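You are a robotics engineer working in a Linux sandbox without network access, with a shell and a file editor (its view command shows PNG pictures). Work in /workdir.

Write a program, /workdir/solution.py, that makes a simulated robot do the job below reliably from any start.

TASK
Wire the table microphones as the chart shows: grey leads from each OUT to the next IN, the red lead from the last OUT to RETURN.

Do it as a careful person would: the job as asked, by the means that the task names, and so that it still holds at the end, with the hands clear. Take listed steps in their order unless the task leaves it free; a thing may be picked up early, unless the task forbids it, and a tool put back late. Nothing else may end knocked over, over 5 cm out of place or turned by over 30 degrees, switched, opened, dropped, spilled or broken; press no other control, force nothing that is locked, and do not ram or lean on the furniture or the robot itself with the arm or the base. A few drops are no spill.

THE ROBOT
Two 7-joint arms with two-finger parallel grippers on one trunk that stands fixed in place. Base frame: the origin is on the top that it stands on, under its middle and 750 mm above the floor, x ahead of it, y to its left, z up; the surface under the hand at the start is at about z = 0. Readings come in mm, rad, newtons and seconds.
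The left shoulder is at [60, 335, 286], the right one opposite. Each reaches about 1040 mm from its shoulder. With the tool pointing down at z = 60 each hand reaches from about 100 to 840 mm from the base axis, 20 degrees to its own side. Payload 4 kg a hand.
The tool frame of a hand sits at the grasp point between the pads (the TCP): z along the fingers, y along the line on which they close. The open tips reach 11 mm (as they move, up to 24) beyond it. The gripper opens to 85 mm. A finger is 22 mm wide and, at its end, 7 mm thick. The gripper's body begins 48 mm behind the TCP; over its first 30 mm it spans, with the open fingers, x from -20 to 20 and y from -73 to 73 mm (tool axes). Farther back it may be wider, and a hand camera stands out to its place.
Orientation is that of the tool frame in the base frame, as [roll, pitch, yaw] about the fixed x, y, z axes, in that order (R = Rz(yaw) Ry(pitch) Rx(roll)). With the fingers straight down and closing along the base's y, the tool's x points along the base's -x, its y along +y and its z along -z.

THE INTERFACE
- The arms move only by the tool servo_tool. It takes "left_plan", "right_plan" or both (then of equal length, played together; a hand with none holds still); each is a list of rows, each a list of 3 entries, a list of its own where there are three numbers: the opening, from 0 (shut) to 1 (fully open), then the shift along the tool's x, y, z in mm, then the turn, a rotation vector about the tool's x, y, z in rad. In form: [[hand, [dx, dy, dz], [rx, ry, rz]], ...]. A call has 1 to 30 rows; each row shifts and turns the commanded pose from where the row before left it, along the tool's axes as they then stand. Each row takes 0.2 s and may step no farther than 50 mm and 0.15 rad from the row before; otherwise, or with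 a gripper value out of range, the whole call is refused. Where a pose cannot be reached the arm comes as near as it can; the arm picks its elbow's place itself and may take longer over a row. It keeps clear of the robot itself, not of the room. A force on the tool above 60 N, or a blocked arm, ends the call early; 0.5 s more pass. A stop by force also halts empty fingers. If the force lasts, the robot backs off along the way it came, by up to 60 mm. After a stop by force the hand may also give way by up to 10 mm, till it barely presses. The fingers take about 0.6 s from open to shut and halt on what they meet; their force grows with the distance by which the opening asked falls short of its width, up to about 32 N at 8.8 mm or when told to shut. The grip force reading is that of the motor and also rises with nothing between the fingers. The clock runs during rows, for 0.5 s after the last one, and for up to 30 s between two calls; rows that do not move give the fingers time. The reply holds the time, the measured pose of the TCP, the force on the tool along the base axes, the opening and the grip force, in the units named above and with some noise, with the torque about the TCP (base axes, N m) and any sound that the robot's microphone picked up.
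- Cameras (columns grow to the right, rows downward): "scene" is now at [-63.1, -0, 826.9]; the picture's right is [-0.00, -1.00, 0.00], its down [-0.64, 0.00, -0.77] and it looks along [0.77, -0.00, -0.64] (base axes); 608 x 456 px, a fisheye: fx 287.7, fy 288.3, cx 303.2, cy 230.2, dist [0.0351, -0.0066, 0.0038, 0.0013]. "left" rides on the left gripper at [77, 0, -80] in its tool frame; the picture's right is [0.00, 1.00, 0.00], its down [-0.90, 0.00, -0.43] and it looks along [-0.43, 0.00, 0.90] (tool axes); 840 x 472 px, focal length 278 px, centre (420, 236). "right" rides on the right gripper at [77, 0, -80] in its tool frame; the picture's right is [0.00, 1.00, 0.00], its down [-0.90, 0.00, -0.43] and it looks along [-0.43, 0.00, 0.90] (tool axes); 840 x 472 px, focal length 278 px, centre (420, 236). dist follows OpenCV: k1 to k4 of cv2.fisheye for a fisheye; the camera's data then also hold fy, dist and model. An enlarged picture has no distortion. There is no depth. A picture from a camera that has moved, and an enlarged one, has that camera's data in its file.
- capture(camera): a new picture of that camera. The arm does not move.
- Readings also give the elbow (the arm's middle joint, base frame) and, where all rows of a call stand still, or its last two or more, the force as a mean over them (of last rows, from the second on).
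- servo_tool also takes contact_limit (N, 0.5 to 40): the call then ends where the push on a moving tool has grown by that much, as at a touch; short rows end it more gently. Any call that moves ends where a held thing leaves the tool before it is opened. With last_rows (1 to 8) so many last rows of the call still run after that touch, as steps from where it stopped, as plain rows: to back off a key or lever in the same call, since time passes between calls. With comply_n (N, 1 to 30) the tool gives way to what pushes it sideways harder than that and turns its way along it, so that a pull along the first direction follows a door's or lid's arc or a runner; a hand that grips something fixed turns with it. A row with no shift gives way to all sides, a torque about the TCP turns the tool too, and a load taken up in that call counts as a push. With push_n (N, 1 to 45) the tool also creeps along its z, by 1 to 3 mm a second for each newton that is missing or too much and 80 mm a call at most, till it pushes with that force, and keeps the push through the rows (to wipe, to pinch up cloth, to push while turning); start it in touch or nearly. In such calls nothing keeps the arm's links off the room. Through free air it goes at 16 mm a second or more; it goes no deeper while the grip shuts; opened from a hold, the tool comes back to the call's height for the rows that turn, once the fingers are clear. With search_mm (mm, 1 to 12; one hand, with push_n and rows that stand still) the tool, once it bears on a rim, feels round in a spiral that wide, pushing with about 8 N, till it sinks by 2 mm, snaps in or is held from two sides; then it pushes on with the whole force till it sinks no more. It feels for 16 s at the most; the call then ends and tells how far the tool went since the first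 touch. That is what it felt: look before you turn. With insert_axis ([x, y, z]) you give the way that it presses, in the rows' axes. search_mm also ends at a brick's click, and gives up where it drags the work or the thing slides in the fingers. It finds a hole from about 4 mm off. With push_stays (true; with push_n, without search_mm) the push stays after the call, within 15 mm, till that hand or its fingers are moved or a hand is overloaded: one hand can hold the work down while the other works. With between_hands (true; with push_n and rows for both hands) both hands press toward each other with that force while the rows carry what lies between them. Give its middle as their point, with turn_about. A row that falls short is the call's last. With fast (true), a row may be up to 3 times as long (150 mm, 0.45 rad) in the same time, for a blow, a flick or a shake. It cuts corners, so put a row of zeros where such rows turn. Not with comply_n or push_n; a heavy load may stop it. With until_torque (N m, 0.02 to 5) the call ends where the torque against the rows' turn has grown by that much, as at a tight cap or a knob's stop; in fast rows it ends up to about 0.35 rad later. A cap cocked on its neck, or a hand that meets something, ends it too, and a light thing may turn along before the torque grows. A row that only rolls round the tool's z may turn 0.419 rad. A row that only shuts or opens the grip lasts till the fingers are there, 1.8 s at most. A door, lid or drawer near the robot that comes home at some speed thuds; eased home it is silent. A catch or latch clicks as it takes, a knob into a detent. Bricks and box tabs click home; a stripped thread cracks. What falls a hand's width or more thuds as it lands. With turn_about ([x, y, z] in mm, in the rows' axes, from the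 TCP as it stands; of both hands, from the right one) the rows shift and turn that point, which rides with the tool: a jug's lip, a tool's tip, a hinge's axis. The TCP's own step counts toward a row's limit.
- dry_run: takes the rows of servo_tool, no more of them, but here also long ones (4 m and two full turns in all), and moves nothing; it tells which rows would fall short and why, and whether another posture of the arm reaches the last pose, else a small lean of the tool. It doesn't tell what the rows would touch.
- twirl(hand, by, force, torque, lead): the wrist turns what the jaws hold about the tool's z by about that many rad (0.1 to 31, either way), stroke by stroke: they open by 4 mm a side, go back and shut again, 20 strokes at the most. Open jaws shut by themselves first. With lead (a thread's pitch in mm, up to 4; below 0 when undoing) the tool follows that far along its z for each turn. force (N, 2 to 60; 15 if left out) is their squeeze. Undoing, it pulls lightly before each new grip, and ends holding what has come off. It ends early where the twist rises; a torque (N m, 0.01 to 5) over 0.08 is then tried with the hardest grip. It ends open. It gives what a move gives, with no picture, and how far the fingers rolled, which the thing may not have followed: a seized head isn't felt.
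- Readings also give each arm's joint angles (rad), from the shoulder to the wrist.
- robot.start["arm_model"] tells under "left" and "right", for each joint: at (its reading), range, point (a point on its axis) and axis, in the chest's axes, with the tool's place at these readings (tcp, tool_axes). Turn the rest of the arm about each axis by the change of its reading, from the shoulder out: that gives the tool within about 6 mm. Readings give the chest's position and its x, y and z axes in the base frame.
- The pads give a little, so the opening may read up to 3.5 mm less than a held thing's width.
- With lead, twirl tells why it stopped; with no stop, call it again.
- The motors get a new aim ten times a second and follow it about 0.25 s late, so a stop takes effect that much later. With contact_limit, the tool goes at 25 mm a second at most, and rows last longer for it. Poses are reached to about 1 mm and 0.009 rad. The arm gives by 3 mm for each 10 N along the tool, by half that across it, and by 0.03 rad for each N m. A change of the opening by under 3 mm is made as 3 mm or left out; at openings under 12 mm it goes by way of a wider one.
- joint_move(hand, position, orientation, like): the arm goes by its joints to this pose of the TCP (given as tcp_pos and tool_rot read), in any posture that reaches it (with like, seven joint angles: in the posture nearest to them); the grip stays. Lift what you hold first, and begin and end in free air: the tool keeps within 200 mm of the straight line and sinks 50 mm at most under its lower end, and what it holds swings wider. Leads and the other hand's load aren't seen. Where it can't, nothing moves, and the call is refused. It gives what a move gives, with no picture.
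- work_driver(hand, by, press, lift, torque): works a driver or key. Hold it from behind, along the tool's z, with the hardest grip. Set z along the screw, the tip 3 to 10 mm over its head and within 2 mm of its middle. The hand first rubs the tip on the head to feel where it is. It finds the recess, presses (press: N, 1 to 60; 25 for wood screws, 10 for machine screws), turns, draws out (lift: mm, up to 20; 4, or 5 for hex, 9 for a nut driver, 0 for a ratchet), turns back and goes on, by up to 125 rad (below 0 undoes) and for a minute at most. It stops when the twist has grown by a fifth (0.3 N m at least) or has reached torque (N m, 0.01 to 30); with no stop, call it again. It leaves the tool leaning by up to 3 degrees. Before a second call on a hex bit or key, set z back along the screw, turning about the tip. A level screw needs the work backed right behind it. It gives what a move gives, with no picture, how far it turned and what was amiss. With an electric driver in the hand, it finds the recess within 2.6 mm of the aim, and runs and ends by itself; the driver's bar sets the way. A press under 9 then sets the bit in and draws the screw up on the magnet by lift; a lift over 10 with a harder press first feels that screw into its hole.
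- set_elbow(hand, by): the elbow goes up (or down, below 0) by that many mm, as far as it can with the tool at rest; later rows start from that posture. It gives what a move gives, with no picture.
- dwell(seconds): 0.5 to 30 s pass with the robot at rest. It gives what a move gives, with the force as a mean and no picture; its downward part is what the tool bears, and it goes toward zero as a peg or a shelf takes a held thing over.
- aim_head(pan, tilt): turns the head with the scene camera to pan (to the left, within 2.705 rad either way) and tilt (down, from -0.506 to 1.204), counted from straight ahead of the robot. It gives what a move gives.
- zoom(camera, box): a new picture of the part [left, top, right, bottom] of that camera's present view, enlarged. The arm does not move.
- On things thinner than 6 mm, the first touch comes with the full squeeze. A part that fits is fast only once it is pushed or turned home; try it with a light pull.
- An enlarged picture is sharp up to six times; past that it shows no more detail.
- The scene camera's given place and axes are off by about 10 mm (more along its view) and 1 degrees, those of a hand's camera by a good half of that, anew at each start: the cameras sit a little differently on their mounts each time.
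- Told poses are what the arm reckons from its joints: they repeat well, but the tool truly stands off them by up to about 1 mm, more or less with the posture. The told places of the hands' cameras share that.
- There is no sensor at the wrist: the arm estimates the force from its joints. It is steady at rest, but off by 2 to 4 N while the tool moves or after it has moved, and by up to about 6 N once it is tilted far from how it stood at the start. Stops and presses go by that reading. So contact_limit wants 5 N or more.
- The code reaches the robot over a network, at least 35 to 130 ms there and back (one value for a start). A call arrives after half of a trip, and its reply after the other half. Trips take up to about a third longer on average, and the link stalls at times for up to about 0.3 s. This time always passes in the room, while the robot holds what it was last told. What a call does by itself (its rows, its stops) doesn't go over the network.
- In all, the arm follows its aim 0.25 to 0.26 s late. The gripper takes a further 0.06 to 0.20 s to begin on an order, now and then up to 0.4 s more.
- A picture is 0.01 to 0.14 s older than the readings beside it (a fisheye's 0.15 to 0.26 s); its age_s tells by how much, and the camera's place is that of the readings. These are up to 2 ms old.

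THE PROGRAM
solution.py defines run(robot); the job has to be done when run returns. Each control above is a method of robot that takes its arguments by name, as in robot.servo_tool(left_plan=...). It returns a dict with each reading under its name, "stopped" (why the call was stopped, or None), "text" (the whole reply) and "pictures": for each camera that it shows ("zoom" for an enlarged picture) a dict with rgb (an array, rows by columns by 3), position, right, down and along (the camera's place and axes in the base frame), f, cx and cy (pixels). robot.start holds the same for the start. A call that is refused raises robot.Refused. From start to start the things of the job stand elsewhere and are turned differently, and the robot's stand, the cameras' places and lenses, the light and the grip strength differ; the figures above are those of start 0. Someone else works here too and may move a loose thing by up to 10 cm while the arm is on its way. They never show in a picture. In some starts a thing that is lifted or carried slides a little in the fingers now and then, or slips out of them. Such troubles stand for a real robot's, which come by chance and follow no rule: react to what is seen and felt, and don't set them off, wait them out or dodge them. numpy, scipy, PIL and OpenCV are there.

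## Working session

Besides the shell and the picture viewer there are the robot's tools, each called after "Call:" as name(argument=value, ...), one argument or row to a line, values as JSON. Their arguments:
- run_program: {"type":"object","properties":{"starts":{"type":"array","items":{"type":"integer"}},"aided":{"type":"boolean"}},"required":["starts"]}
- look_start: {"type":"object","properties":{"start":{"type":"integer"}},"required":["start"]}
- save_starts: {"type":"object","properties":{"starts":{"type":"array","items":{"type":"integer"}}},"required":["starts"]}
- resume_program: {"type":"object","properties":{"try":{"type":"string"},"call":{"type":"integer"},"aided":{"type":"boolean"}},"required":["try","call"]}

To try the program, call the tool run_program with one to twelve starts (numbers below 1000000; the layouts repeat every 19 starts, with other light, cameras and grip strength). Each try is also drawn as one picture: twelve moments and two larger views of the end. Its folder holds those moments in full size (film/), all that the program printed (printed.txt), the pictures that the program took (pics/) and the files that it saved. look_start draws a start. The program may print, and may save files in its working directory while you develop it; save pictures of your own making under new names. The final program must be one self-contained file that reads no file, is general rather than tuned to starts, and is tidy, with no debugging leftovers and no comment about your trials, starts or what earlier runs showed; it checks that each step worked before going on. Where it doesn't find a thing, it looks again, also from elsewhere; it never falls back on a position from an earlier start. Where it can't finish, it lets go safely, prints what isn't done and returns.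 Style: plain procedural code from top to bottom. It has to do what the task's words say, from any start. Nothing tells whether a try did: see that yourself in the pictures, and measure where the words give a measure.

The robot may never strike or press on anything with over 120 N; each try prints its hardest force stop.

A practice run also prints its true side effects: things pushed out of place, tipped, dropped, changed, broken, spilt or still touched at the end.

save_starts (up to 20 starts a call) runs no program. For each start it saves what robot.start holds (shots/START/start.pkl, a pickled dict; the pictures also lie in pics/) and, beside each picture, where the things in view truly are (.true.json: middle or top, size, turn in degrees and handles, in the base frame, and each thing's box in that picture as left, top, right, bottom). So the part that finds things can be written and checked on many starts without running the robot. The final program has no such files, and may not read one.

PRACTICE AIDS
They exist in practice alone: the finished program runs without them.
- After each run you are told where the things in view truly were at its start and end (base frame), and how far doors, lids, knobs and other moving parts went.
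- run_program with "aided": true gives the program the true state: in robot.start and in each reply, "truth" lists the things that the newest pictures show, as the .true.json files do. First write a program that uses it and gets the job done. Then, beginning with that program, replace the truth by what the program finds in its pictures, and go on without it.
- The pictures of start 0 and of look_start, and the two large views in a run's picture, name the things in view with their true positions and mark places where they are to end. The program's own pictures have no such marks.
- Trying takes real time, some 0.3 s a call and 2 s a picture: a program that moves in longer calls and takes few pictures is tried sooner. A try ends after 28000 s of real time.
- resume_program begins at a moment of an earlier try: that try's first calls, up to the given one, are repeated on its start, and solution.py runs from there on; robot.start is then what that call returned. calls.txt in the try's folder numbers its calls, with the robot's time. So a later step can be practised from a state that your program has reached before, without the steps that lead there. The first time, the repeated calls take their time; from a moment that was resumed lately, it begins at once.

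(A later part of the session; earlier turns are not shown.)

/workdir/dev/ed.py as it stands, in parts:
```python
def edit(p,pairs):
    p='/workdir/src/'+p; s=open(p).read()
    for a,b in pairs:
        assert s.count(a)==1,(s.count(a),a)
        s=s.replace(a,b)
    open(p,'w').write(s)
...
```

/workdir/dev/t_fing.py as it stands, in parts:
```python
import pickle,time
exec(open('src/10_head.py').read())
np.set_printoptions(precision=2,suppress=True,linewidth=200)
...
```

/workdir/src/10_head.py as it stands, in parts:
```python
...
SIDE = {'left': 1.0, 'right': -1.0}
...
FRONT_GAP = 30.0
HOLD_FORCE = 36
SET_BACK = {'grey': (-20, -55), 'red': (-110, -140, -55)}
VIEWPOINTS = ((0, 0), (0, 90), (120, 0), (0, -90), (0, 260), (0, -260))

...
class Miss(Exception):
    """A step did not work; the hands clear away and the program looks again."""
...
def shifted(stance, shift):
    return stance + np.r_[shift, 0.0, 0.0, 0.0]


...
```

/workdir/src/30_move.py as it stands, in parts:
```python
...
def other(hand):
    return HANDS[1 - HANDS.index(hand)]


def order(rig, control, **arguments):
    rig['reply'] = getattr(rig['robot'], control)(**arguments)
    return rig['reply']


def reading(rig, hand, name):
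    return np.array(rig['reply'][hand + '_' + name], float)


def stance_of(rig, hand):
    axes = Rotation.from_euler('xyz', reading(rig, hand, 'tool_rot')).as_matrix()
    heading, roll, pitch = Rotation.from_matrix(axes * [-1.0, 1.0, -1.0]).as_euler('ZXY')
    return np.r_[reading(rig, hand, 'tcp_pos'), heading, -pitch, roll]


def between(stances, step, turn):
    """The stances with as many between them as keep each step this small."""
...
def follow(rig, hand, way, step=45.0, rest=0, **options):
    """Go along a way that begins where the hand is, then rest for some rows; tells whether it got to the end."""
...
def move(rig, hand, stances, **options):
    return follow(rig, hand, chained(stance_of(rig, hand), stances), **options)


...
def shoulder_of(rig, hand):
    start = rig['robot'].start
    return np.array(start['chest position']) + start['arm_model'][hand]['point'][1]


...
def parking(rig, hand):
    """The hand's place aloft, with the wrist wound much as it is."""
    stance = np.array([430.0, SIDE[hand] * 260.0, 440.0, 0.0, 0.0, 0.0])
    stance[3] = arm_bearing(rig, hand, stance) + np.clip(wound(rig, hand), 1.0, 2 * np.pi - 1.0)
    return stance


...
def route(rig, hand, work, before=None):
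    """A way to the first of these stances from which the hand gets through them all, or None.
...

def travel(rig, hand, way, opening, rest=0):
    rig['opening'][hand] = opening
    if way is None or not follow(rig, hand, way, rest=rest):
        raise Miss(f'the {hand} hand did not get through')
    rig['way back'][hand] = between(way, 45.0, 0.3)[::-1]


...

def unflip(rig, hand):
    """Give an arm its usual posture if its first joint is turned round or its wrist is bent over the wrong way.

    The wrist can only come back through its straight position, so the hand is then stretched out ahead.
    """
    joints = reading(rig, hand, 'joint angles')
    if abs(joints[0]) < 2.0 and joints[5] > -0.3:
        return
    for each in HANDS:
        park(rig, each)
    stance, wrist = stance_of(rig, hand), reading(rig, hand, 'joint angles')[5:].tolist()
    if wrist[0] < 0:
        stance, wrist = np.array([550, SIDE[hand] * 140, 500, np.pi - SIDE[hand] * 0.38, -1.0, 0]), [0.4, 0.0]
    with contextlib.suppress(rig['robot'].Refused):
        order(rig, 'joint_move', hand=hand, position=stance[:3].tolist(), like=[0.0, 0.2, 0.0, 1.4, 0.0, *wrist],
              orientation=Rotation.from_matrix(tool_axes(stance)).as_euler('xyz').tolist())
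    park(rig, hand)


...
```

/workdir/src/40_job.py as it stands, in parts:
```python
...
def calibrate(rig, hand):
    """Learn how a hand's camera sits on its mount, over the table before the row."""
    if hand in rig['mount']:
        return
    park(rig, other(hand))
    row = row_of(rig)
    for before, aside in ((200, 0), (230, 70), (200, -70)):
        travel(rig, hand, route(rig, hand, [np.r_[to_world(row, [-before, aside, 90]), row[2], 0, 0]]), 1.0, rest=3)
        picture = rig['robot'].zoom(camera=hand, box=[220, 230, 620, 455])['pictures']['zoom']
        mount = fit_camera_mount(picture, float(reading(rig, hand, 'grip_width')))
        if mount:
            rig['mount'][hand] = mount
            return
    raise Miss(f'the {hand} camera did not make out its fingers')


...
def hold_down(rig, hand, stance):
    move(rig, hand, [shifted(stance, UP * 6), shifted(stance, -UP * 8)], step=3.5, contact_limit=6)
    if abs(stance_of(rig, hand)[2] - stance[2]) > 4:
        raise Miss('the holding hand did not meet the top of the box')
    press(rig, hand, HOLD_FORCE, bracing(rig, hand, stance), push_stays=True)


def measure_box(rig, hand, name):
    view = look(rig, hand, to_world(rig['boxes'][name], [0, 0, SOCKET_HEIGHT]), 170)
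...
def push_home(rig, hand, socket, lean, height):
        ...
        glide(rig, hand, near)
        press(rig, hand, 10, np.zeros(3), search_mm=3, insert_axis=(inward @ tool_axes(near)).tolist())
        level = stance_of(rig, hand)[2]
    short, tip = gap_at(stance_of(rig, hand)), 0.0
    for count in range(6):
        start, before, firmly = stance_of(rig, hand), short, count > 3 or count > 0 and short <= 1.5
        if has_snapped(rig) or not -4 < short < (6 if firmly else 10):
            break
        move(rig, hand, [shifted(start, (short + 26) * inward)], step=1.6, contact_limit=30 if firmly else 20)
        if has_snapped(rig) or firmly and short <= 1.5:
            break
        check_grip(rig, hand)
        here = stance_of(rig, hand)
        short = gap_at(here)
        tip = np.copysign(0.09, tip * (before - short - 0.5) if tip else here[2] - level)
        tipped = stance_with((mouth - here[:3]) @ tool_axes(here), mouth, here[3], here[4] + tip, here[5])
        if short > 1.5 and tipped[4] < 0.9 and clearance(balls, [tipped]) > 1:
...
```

```bash
cd /workdir && python - <<'E'
exec(open('dev/ed.py').read())
s=open('src/30_move.py').read()
a=s.index('def travel('); b=s.index('def unflip(')
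new='''def go_along(rig, hand, way, rest=0):
    """Follow a way, and note the way back from as far as the hand got; tells whether it arrived."""
    arrived = follow(rig, hand, way, rest=rest)
    steps = np.array(between(way, 45.0, 0.3))
    last = np.argmin(np.linalg.norm((steps - stance_of(rig, hand))[:, :3], axis=1))
    rig['way back'][hand] = [*steps[last::-1], *(() if arrived else rig['way back'][hand])]
    return arrived


def travel(rig, hand, way, opening, rest=0):
    rig['opening'][hand] = opening
    if way is None or not go_along(rig, hand, way, rest):
        raise Miss(f'the {hand} hand did not get through')


def try_parking(rig, hand):
    if np.linalg.norm((parking(rig, hand) - stance_of(rig, hand))[:3]) > 20:
        way = route(rig, hand, [parking(rig, hand)])
        if way is None or not go_along(rig, hand, way):
            return False
    rig['way back'][hand] = ()
    return True


def park(rig, hand):
    """Take a hand to its place aloft; if need be after the other hand, or else back by the way that it came."""
    if try_parking(rig, hand):
        return
    try_parking(rig, other(hand))
    if try_parking(rig, hand):
        return
    way_back, rig['way back'][hand] = rig['way back'][hand], ()
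    if not move(rig, hand, way_back):
        raise Miss(f'the {hand} hand did not get back')


def tuck_elbow(rig, hand):
    """Raise an elbow that has drifted outward, where there may be a wall."""
    if SIDE[hand] * (reading(rig, hand, 'elbow') - shoulder_of(rig, hand))[1] > 5:
        order(rig, 'set_elbow', hand=hand, by=40)


'''
open('src/30_move.py','w').write(s[:a]+new+s[b:])
edit('40_job.py',[('''    park(rig, other(hand))
    homeward =''','''    park(rig, other(hand))
    if not spare:
        tuck_elbow(rig, other(hand))
    homeward ='''),
('''push_stays=True)
''','''push_stays=True)
    if reading(rig, hand, 'contact_force')[2] < HOLD_FORCE / 2:
        raise Miss('the holding hand does not press on the box')
'''),
('''        move(rig, hand, [shifted(start, (short + 26) * inward)], step=1.6,''','''        stroke = short + (26 if firmly else 21) + ARM_GIVE * min(reading(rig, hand, 'contact_force') @ inward, 0.0)
        move(rig, hand, [shifted(start, max(stroke, 3.0) * inward)], step=1.6,''')])
edit('10_head.py',[('HOLD_FORCE = 36\n','HOLD_FORCE = 36\nARM_GIVE = 0.65\n')])
E
grep -n "STATE at call 4[0-3]" runs/048_start1029/log.txt; python dev/mkresume.py runs/048_start1029 422 || python dev/mkresume.py runs/048_start1029 419; ./build.sh dev/resume.py; head -c 60 dev/resume.py
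```

```text
1133:STATE at call 425
1171:STATE at call 434
1530 solution.pyTraceback (most recent call last):
  File "/workdir/dev/mkresume.py", line 3, in <module>
    open('/workdir/dev/resume.py','w').write('import pickle\nRESUME = (%d, pickle.loads(%r))\n'%(n,pickle.dumps(R[n],2)))
                                                                                                                ~^^^
KeyError: 422
Traceback (most recent call last):
  File "/workdir/dev/mkresume.py", line 3, in <module>
    open('/workdir/dev/resume.py','w').write('import pickle\nRESUME = (%d, pickle.loads(%r))\n'%(n,pickle.dumps(R[n],2)))
                                                                                                                ~^^^
KeyError: 419
```

```bash
cd /workdir && ls && cat build.sh && wc -l src/*.py && ls runs | tail -15
```

```text
__pycache__
build.sh
dev
dump.py
pics
runs
shots
solution.py
src
start0
#!/bin/bash
# build.sh [final]
cd /workdir
cat src/*.py > solution.py
if [ "$1" != final ]; then
  echo "_HOOKED = '$(cat dev/hooked.txt)'" >> solution.py
  [ -n "$1" ] && cat "$1" >> solution.py
  cat dev/hook.py >> solution.py
fi
python -m py_compile solution.py && wc -l solution.py
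  253 src/10_head.py
  126 src/20_row.py
  160 src/25_leads.py
  301 src/30_move.py
  601 src/40_job.py
 1441 total
047_start167
047_start168
047_start173
047_start182
047_start186
047_start188
047_start207
048_start1024
048_start1025
048_start1026
048_start1028
048_start1029
048_start1033
048_start1037
048_start1041
```

```bash
cd /workdir && cat src/30_move.py
```

```text
# ---------------------------------------------------------------- moving the arms

def other(hand):
    return HANDS[1 - HANDS.index(hand)]


def order(rig, control, **arguments):
    rig['reply'] = getattr(rig['robot'], control)(**arguments)
    return rig['reply']


def reading(rig, hand, name):
    return np.array(rig['reply'][hand + '_' + name], float)


def stance_of(rig, hand):
    axes = Rotation.from_euler('xyz', reading(rig, hand, 'tool_rot')).as_matrix()
    heading, roll, pitch = Rotation.from_matrix(axes * [-1.0, 1.0, -1.0]).as_euler('ZXY')
    return np.r_[reading(rig, hand, 'tcp_pos'), heading, -pitch, roll]


def between(stances, step, turn):
    """The stances with as many between them as keep each step this small."""
    steps = [stances[0]]
    for start, end in zip(stances, stances[1:]):
        count = max(np.linalg.norm((end - start)[:3]) / step, np.abs(end - start)[3:].sum() / turn, 1)
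        steps += list(np.linspace(start, end, int(np.ceil(count)) + 1)[1:])
    return steps


def rows_for(stances, opening):
    rows = []
    for start, end in zip(stances, stances[1:]):
        back = tool_axes(start).T
        rows.append([opening, (back @ (end - start)[:3]).tolist(),
                     Rotation.from_matrix(back @ tool_axes(end)).as_rotvec().tolist()])
    return rows


def chained(start, stances):
    """The start and the stances after it, each turned to by the short way."""
    stances = np.array([start, *stances])
    stances[:, 3] = np.unwrap(stances[:, 3])
    return stances


def follow(rig, hand, way, step=45.0, rest=0, **options):
    """Go along a way that begins where the hand is, then rest for some rows; tells whether it got to the end."""
    steps = between(way, step, min(0.14, step / 150))
    rows = rows_for(steps + steps[-1:] * rest, rig['opening'][hand])
    for first in range(0, len(rows), 30):
        if order(rig, 'servo_tool', **{hand + '_plan': rows[first:first + 30]}, **options)['stopped']:
            return False
    return np.linalg.norm((stance_of(rig, hand) - way[-1])[:3]) < 12


def move(rig, hand, stances, **options):
    return follow(rig, hand, chained(stance_of(rig, hand), stances), **options)


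def set_fingers(rig, hand, opening):
    rig['opening'][hand] = opening
    order(rig, 'servo_tool', **{hand + '_plan': [[opening, [0, 0, 0], [0, 0, 0]]] * 2})


def press(rig, hand, force, shift, **options):
    """Push with this force, the fingers shut, and shift the hand's aim meanwhile."""
    now = stance_of(rig, hand)
    rows = rows_for([shifted(now, share * shift) for share in (0, 0, 0, 0.3, 0.7, 1, 1)], 0.0)
    order(rig, 'servo_tool', **{hand + '_plan': rows}, push_n=force, **options)


def settle(rig, hand, stance):
    """Work off what is left of the way to a stance."""
    for _ in range(4):
        now, goal = chained(stance_of(rig, hand), [stance])
        if np.linalg.norm((goal - now)[:3]) < 0.6:
            break
        move(rig, hand, [now + 0.6 * (goal - now)], rest=1)


def glide(rig, hand, stance):
    move(rig, hand, [stance], step=4.0, rest=1)
    settle(rig, hand, stance)


def shoulder_of(rig, hand):
    start = rig['robot'].start
    return np.array(start['chest position']) + start['arm_model'][hand]['point'][1]


def arm_span(rig, hand, stance):
    """The way from the shoulder to the wrist."""
    return stance[:3] - WRIST * tool_axes(stance)[:, 2] - shoulder_of(rig, hand)


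def in_span(rig, hand, stances):
    return all(245 < np.linalg.norm(arm_span(rig, hand, stance)) < 728 for stance in stances)


def cramp(rig, hand, stance):
    """By how much the wrist is too near: for the arm to fold, or for the elbow not to swing back into the room."""
    span = arm_span(rig, hand, stance)
    return max(245 - np.linalg.norm(span), FOREARM - np.linalg.norm(span - UP * UPPER_ARM), 0.0)


def arm_bearing(rig, hand, stance):
    return bearing(arm_span(rig, hand, stance))


def wrist_bend(rig, hand, stance):
    """The angle between the forearm and the hand, with the elbow up. A nearly straight wrist moves wildly."""
    span = arm_span(rig, hand, stance)
    length = np.linalg.norm(span)
    droop = np.arccos(np.clip((length ** 2 + FOREARM ** 2 - UPPER_ARM ** 2) / (2 * length * FOREARM), -1, 1))
    slope = np.arcsin(span[2] / length) - droop
    return np.arccos((direction(bearing(span)) * np.cos(slope) + UP * np.sin(slope)) @ tool_axes(stance)[:, 2])


def winding_at(rig, hand, stance):
    """The hand's heading counted from the arm's. The wrist has its stops at none and at a full turn."""
    return (stance[3] - arm_bearing(rig, hand, stance)) % (2 * np.pi)


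def windings(rig, hand, stances):
    """How far the wrist may be wound for these stances, the better choice first."""
    turns = np.unwrap([winding_at(rig, hand, stance) for stance in stances])
    middle, spread = (turns.max() + turns.min()) / 2 % (2 * np.pi), np.ptp(turns) / 2
    return [each for each in (middle, middle - 2 * np.pi * np.sign(middle - np.pi))
            if abs(each - np.pi) + spread < np.pi + 0.6]


def wound(rig, hand):
    return np.pi - SIDE[hand] * reading(rig, hand, 'joint angles')[6]


def parking(rig, hand):
    """The hand's place aloft, with the wrist wound much as it is."""
    stance = np.array([430.0, SIDE[hand] * 260.0, 440.0, 0.0, 0.0, 0.0])
    stance[3] = arm_bearing(rig, hand, stance) + np.clip(wound(rig, hand), 1.0, 2 * np.pi - 1.0)
    return stance


def box_balls(rig, solid=True):
    """Balls (x, y, z, radius) that fill what stands on the boxes and, if solid, the boxes and their plugs."""
    balls = []
    for name, pose in rig['boxes'].items():
        side, depth = BOX_WIDTH[name] / 2, BOX_DEPTH[name]
        block = corners(np.linspace(0, depth, 11), np.linspace(-side, side, 13), np.linspace(10, BOX_TOP, 4))
        plugs = corners(np.arange(-40, 0, 6), [socket_side(each) for each in rig['seated'] if each[0] == name],
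                        [SOCKET_HEIGHT]).reshape(-1, 3)
        rising = KNOB if name == 'CONTROL' else np.linspace(GOOSENECK[:-1], GOOSENECK[1:], 9).reshape(-1, 4)
        for points, radius in ((rising[:, :3], rising[:, 3]), (block, 0.0), (plugs, 5.0))[:3 if solid else 1]:
            balls.append(np.c_[to_world(pose, points), np.full(len(points), radius)])
    return np.concatenate(balls)


def hand_balls(stance):
    balls = []
    for block in HAND_SHAPE:
        points = block[:3] + corners(*[np.linspace(-half, half, int(np.ceil(half / 6)) + 1) for half in block[3:6]])
        balls.append(np.c_[stance[:3] + points @ tool_axes(stance).T, np.full(len(points), block[6])])
    return np.concatenate(balls)


def clearance(balls, stances):
    """The least distance between the balls and a hand at these stances, up to 50 mm."""
    least = 50.0
    for stance in stances:
        own = (balls[:, :3] - stance[:3]) @ tool_axes(stance)
        near = (np.abs(own[:, :2]).max(1) < 190) & (own[:, 2] < 100)
        outside = np.maximum(np.abs(own[near, None] - HAND_SHAPE[:, :3]) - HAND_SHAPE[:, 3:6], 0.0)
        least = np.min(np.linalg.norm(outside, axis=-1) - HAND_SHAPE[:, 6] - balls[near, 3:], initial=least)
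    return least


def ways_to(rig, hand, goal, winding, neighbour):
    """Ways from where the hand is to the goal, clear of the boxes and of the other hand; the shortest first."""
    start, goal = stance_of(rig, hand), goal.copy()
    aim = start[3] + arm_bearing(rig, hand, goal) - arm_bearing(rig, hand, start) + winding - wound(rig, hand)
    goal[3] = aim + wrap(goal[3] - aim)
    ways = [[start, goal]]
    for end, shift in itertools.product((start, goal), corners(SIDESTEPS, SIDESTEPS, (20, 110, 230))):
        via = shifted(end, shift)
        via[3] += arm_bearing(rig, hand, via) - arm_bearing(rig, hand, end)
        if via[0] > 150 and via[2] < 470 and abs(via[1]) < max(abs(end[1]), 280) and in_span(rig, hand, [via]):
            ways.append([start, via, goal])
    balls = np.r_[box_balls(rig), hand_balls(neighbour)]
    ends = [(end, clearance(balls, [end])) for end in (start, goal)]
    tightest = max(cramp(rig, hand, start), cramp(rig, hand, goal)) + 5

    def is_free(stance):
        needed = min(33.0, *(room + 0.1 * np.linalg.norm((stance - end)[:3]) for end, room in ends)) - 3.0
        return cramp(rig, hand, stance) < tightest and clearance(balls, [stance]) > needed

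    ways.sort(key=lambda way: np.linalg.norm(np.diff(way, axis=0)[:, :3], axis=1).sum())
    return (way for way in ways if all(is_free(stance) for stance in between(way, 20.0, 0.2)))


def reachable(rig, *legs):
    """Whether the arms can go these ways (hand, stances from where it is), one after the other."""
    plans = {hand: [] for hand, _ in legs}
    for hand, way in legs:
        rows = rows_for(between(way, 700.0, 1.7), 0.3 if hand == legs[-1][0] else 0.0)
        for each, plan in plans.items():
            plan += rows if each == hand else [[0.0, [0, 0, 0], [0, 0, 0]]] * len(rows)
    try:
        return 'every row is in reach' in rig['robot'].dry_run(**{hand + '_plan': plans[hand] for hand in plans})
    except rig['robot'].Refused:
        return False


def route(rig, hand, work, before=None):
    """A way to the first of these stances from which the hand gets through them all, or None.

    The other hand stands still, or goes the way given as before.
    """
    legs = [(other(hand), before)] if before else []
    neighbour = before[-1] if before else stance_of(rig, other(hand))
    for winding in windings(rig, hand, work) if in_span(rig, hand, work) else ():
        for way in itertools.islice(ways_to(rig, hand, work[0], winding, neighbour), 3):
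            if reachable(rig, *legs, (hand, [*way[:-1], *chained(way[-1], work[1:])])):
                return way
    return None


def go_along(rig, hand, way, rest=0):
    """Follow a way, and note the way back from as far as the hand got; tells whether it arrived."""
    arrived = follow(rig, hand, way, rest=rest)
    steps = np.array(between(way, 45.0, 0.3))
    last = np.argmin(np.linalg.norm((steps - stance_of(rig, hand))[:, :3], axis=1))
    rig['way back'][hand] = [*steps[last::-1], *(() if arrived else rig['way back'][hand])]
    return arrived


def travel(rig, hand, way, opening, rest=0):
    rig['opening'][hand] = opening
    if way is None or not go_along(rig, hand, way, rest):
        raise Miss(f'the {hand} hand did not get through')


def try_parking(rig, hand):
    if np.linalg.norm((parking(rig, hand) - stance_of(rig, hand))[:3]) > 20:
        way = route(rig, hand, [parking(rig, hand)])
        if way is None or not go_along(rig, hand, way):
            return False
    rig['way back'][hand] = ()
    return True


def park(rig, hand):
    """Take a hand to its place aloft; if need be after the other hand, or else back by the way that it came."""
    if try_parking(rig, hand):
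        return
    try_parking(rig, other(hand))
    if try_parking(rig, hand):
        return
    way_back, rig['way back'][hand] = rig['way back'][hand], ()
    if not move(rig, hand, way_back):
        raise Miss(f'the {hand} hand did not get back')


def tuck_elbow(rig, hand):
    """Raise an elbow that has drifted outward, where there may be a wall."""
    if SIDE[hand] * (reading(rig, hand, 'elbow') - shoulder_of(rig, hand))[1] > 5:
        order(rig, 'set_elbow', hand=hand, by=40)


def unflip(rig, hand):
    """Give an arm its usual posture if its first joint is turned round or its wrist is bent over the wrong way.

    The wrist can only come back through its straight position, so the hand is then stretched out ahead.
    """
    joints = reading(rig, hand, 'joint angles')
    if abs(joints[0]) < 2.0 and joints[5] > -0.3:
        return
    for each in HANDS:
        park(rig, each)
    stance, wrist = stance_of(rig, hand), reading(rig, hand, 'joint angles')[5:].tolist()
    if wrist[0] < 0:
        stance, wrist = np.array([550, SIDE[hand] * 140, 500, np.pi - SIDE[hand] * 0.38, -1.0, 0]), [0.4, 0.0]
    with contextlib.suppress(rig['robot'].Refused):
        order(rig, 'joint_move', hand=hand, position=stance[:3].tolist(), like=[0.0, 0.2, 0.0, 1.4, 0.0, *wrist],
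              orientation=Rotation.from_matrix(tool_axes(stance)).as_euler('xyz').tolist())
    park(rig, hand)


def look(rig, hand, target, span):
    """An enlarged picture that spans so many mm at the target, with the camera's place."""
    stance = stance_of(rig, hand)
    at, axes = rig['mount'][hand]
    view = {'at': stance[:3] + tool_axes(stance) @ at, 'axes': axes @ tool_axes(stance).T}
    whole = rig['robot'].start['pictures'][hand]
    size = np.array(whole['rgb'].shape[1::-1], float)
    middle = project({**view, 'f': whole['f'], 'centre': size / 2}, target)
    part = size * np.clip(whole['f'] * span / ((target - view['at']) @ view['axes'][2]) / size[0], 1 / 6, 1)
    corner = np.clip(middle - part / 2, 0, size - part)
    picture = rig['robot'].zoom(camera=hand, box=[*corner, *(corner + part)])['pictures']['zoom']
    return {**view, **lens_of(picture), 'rgb': picture['rgb']}
```

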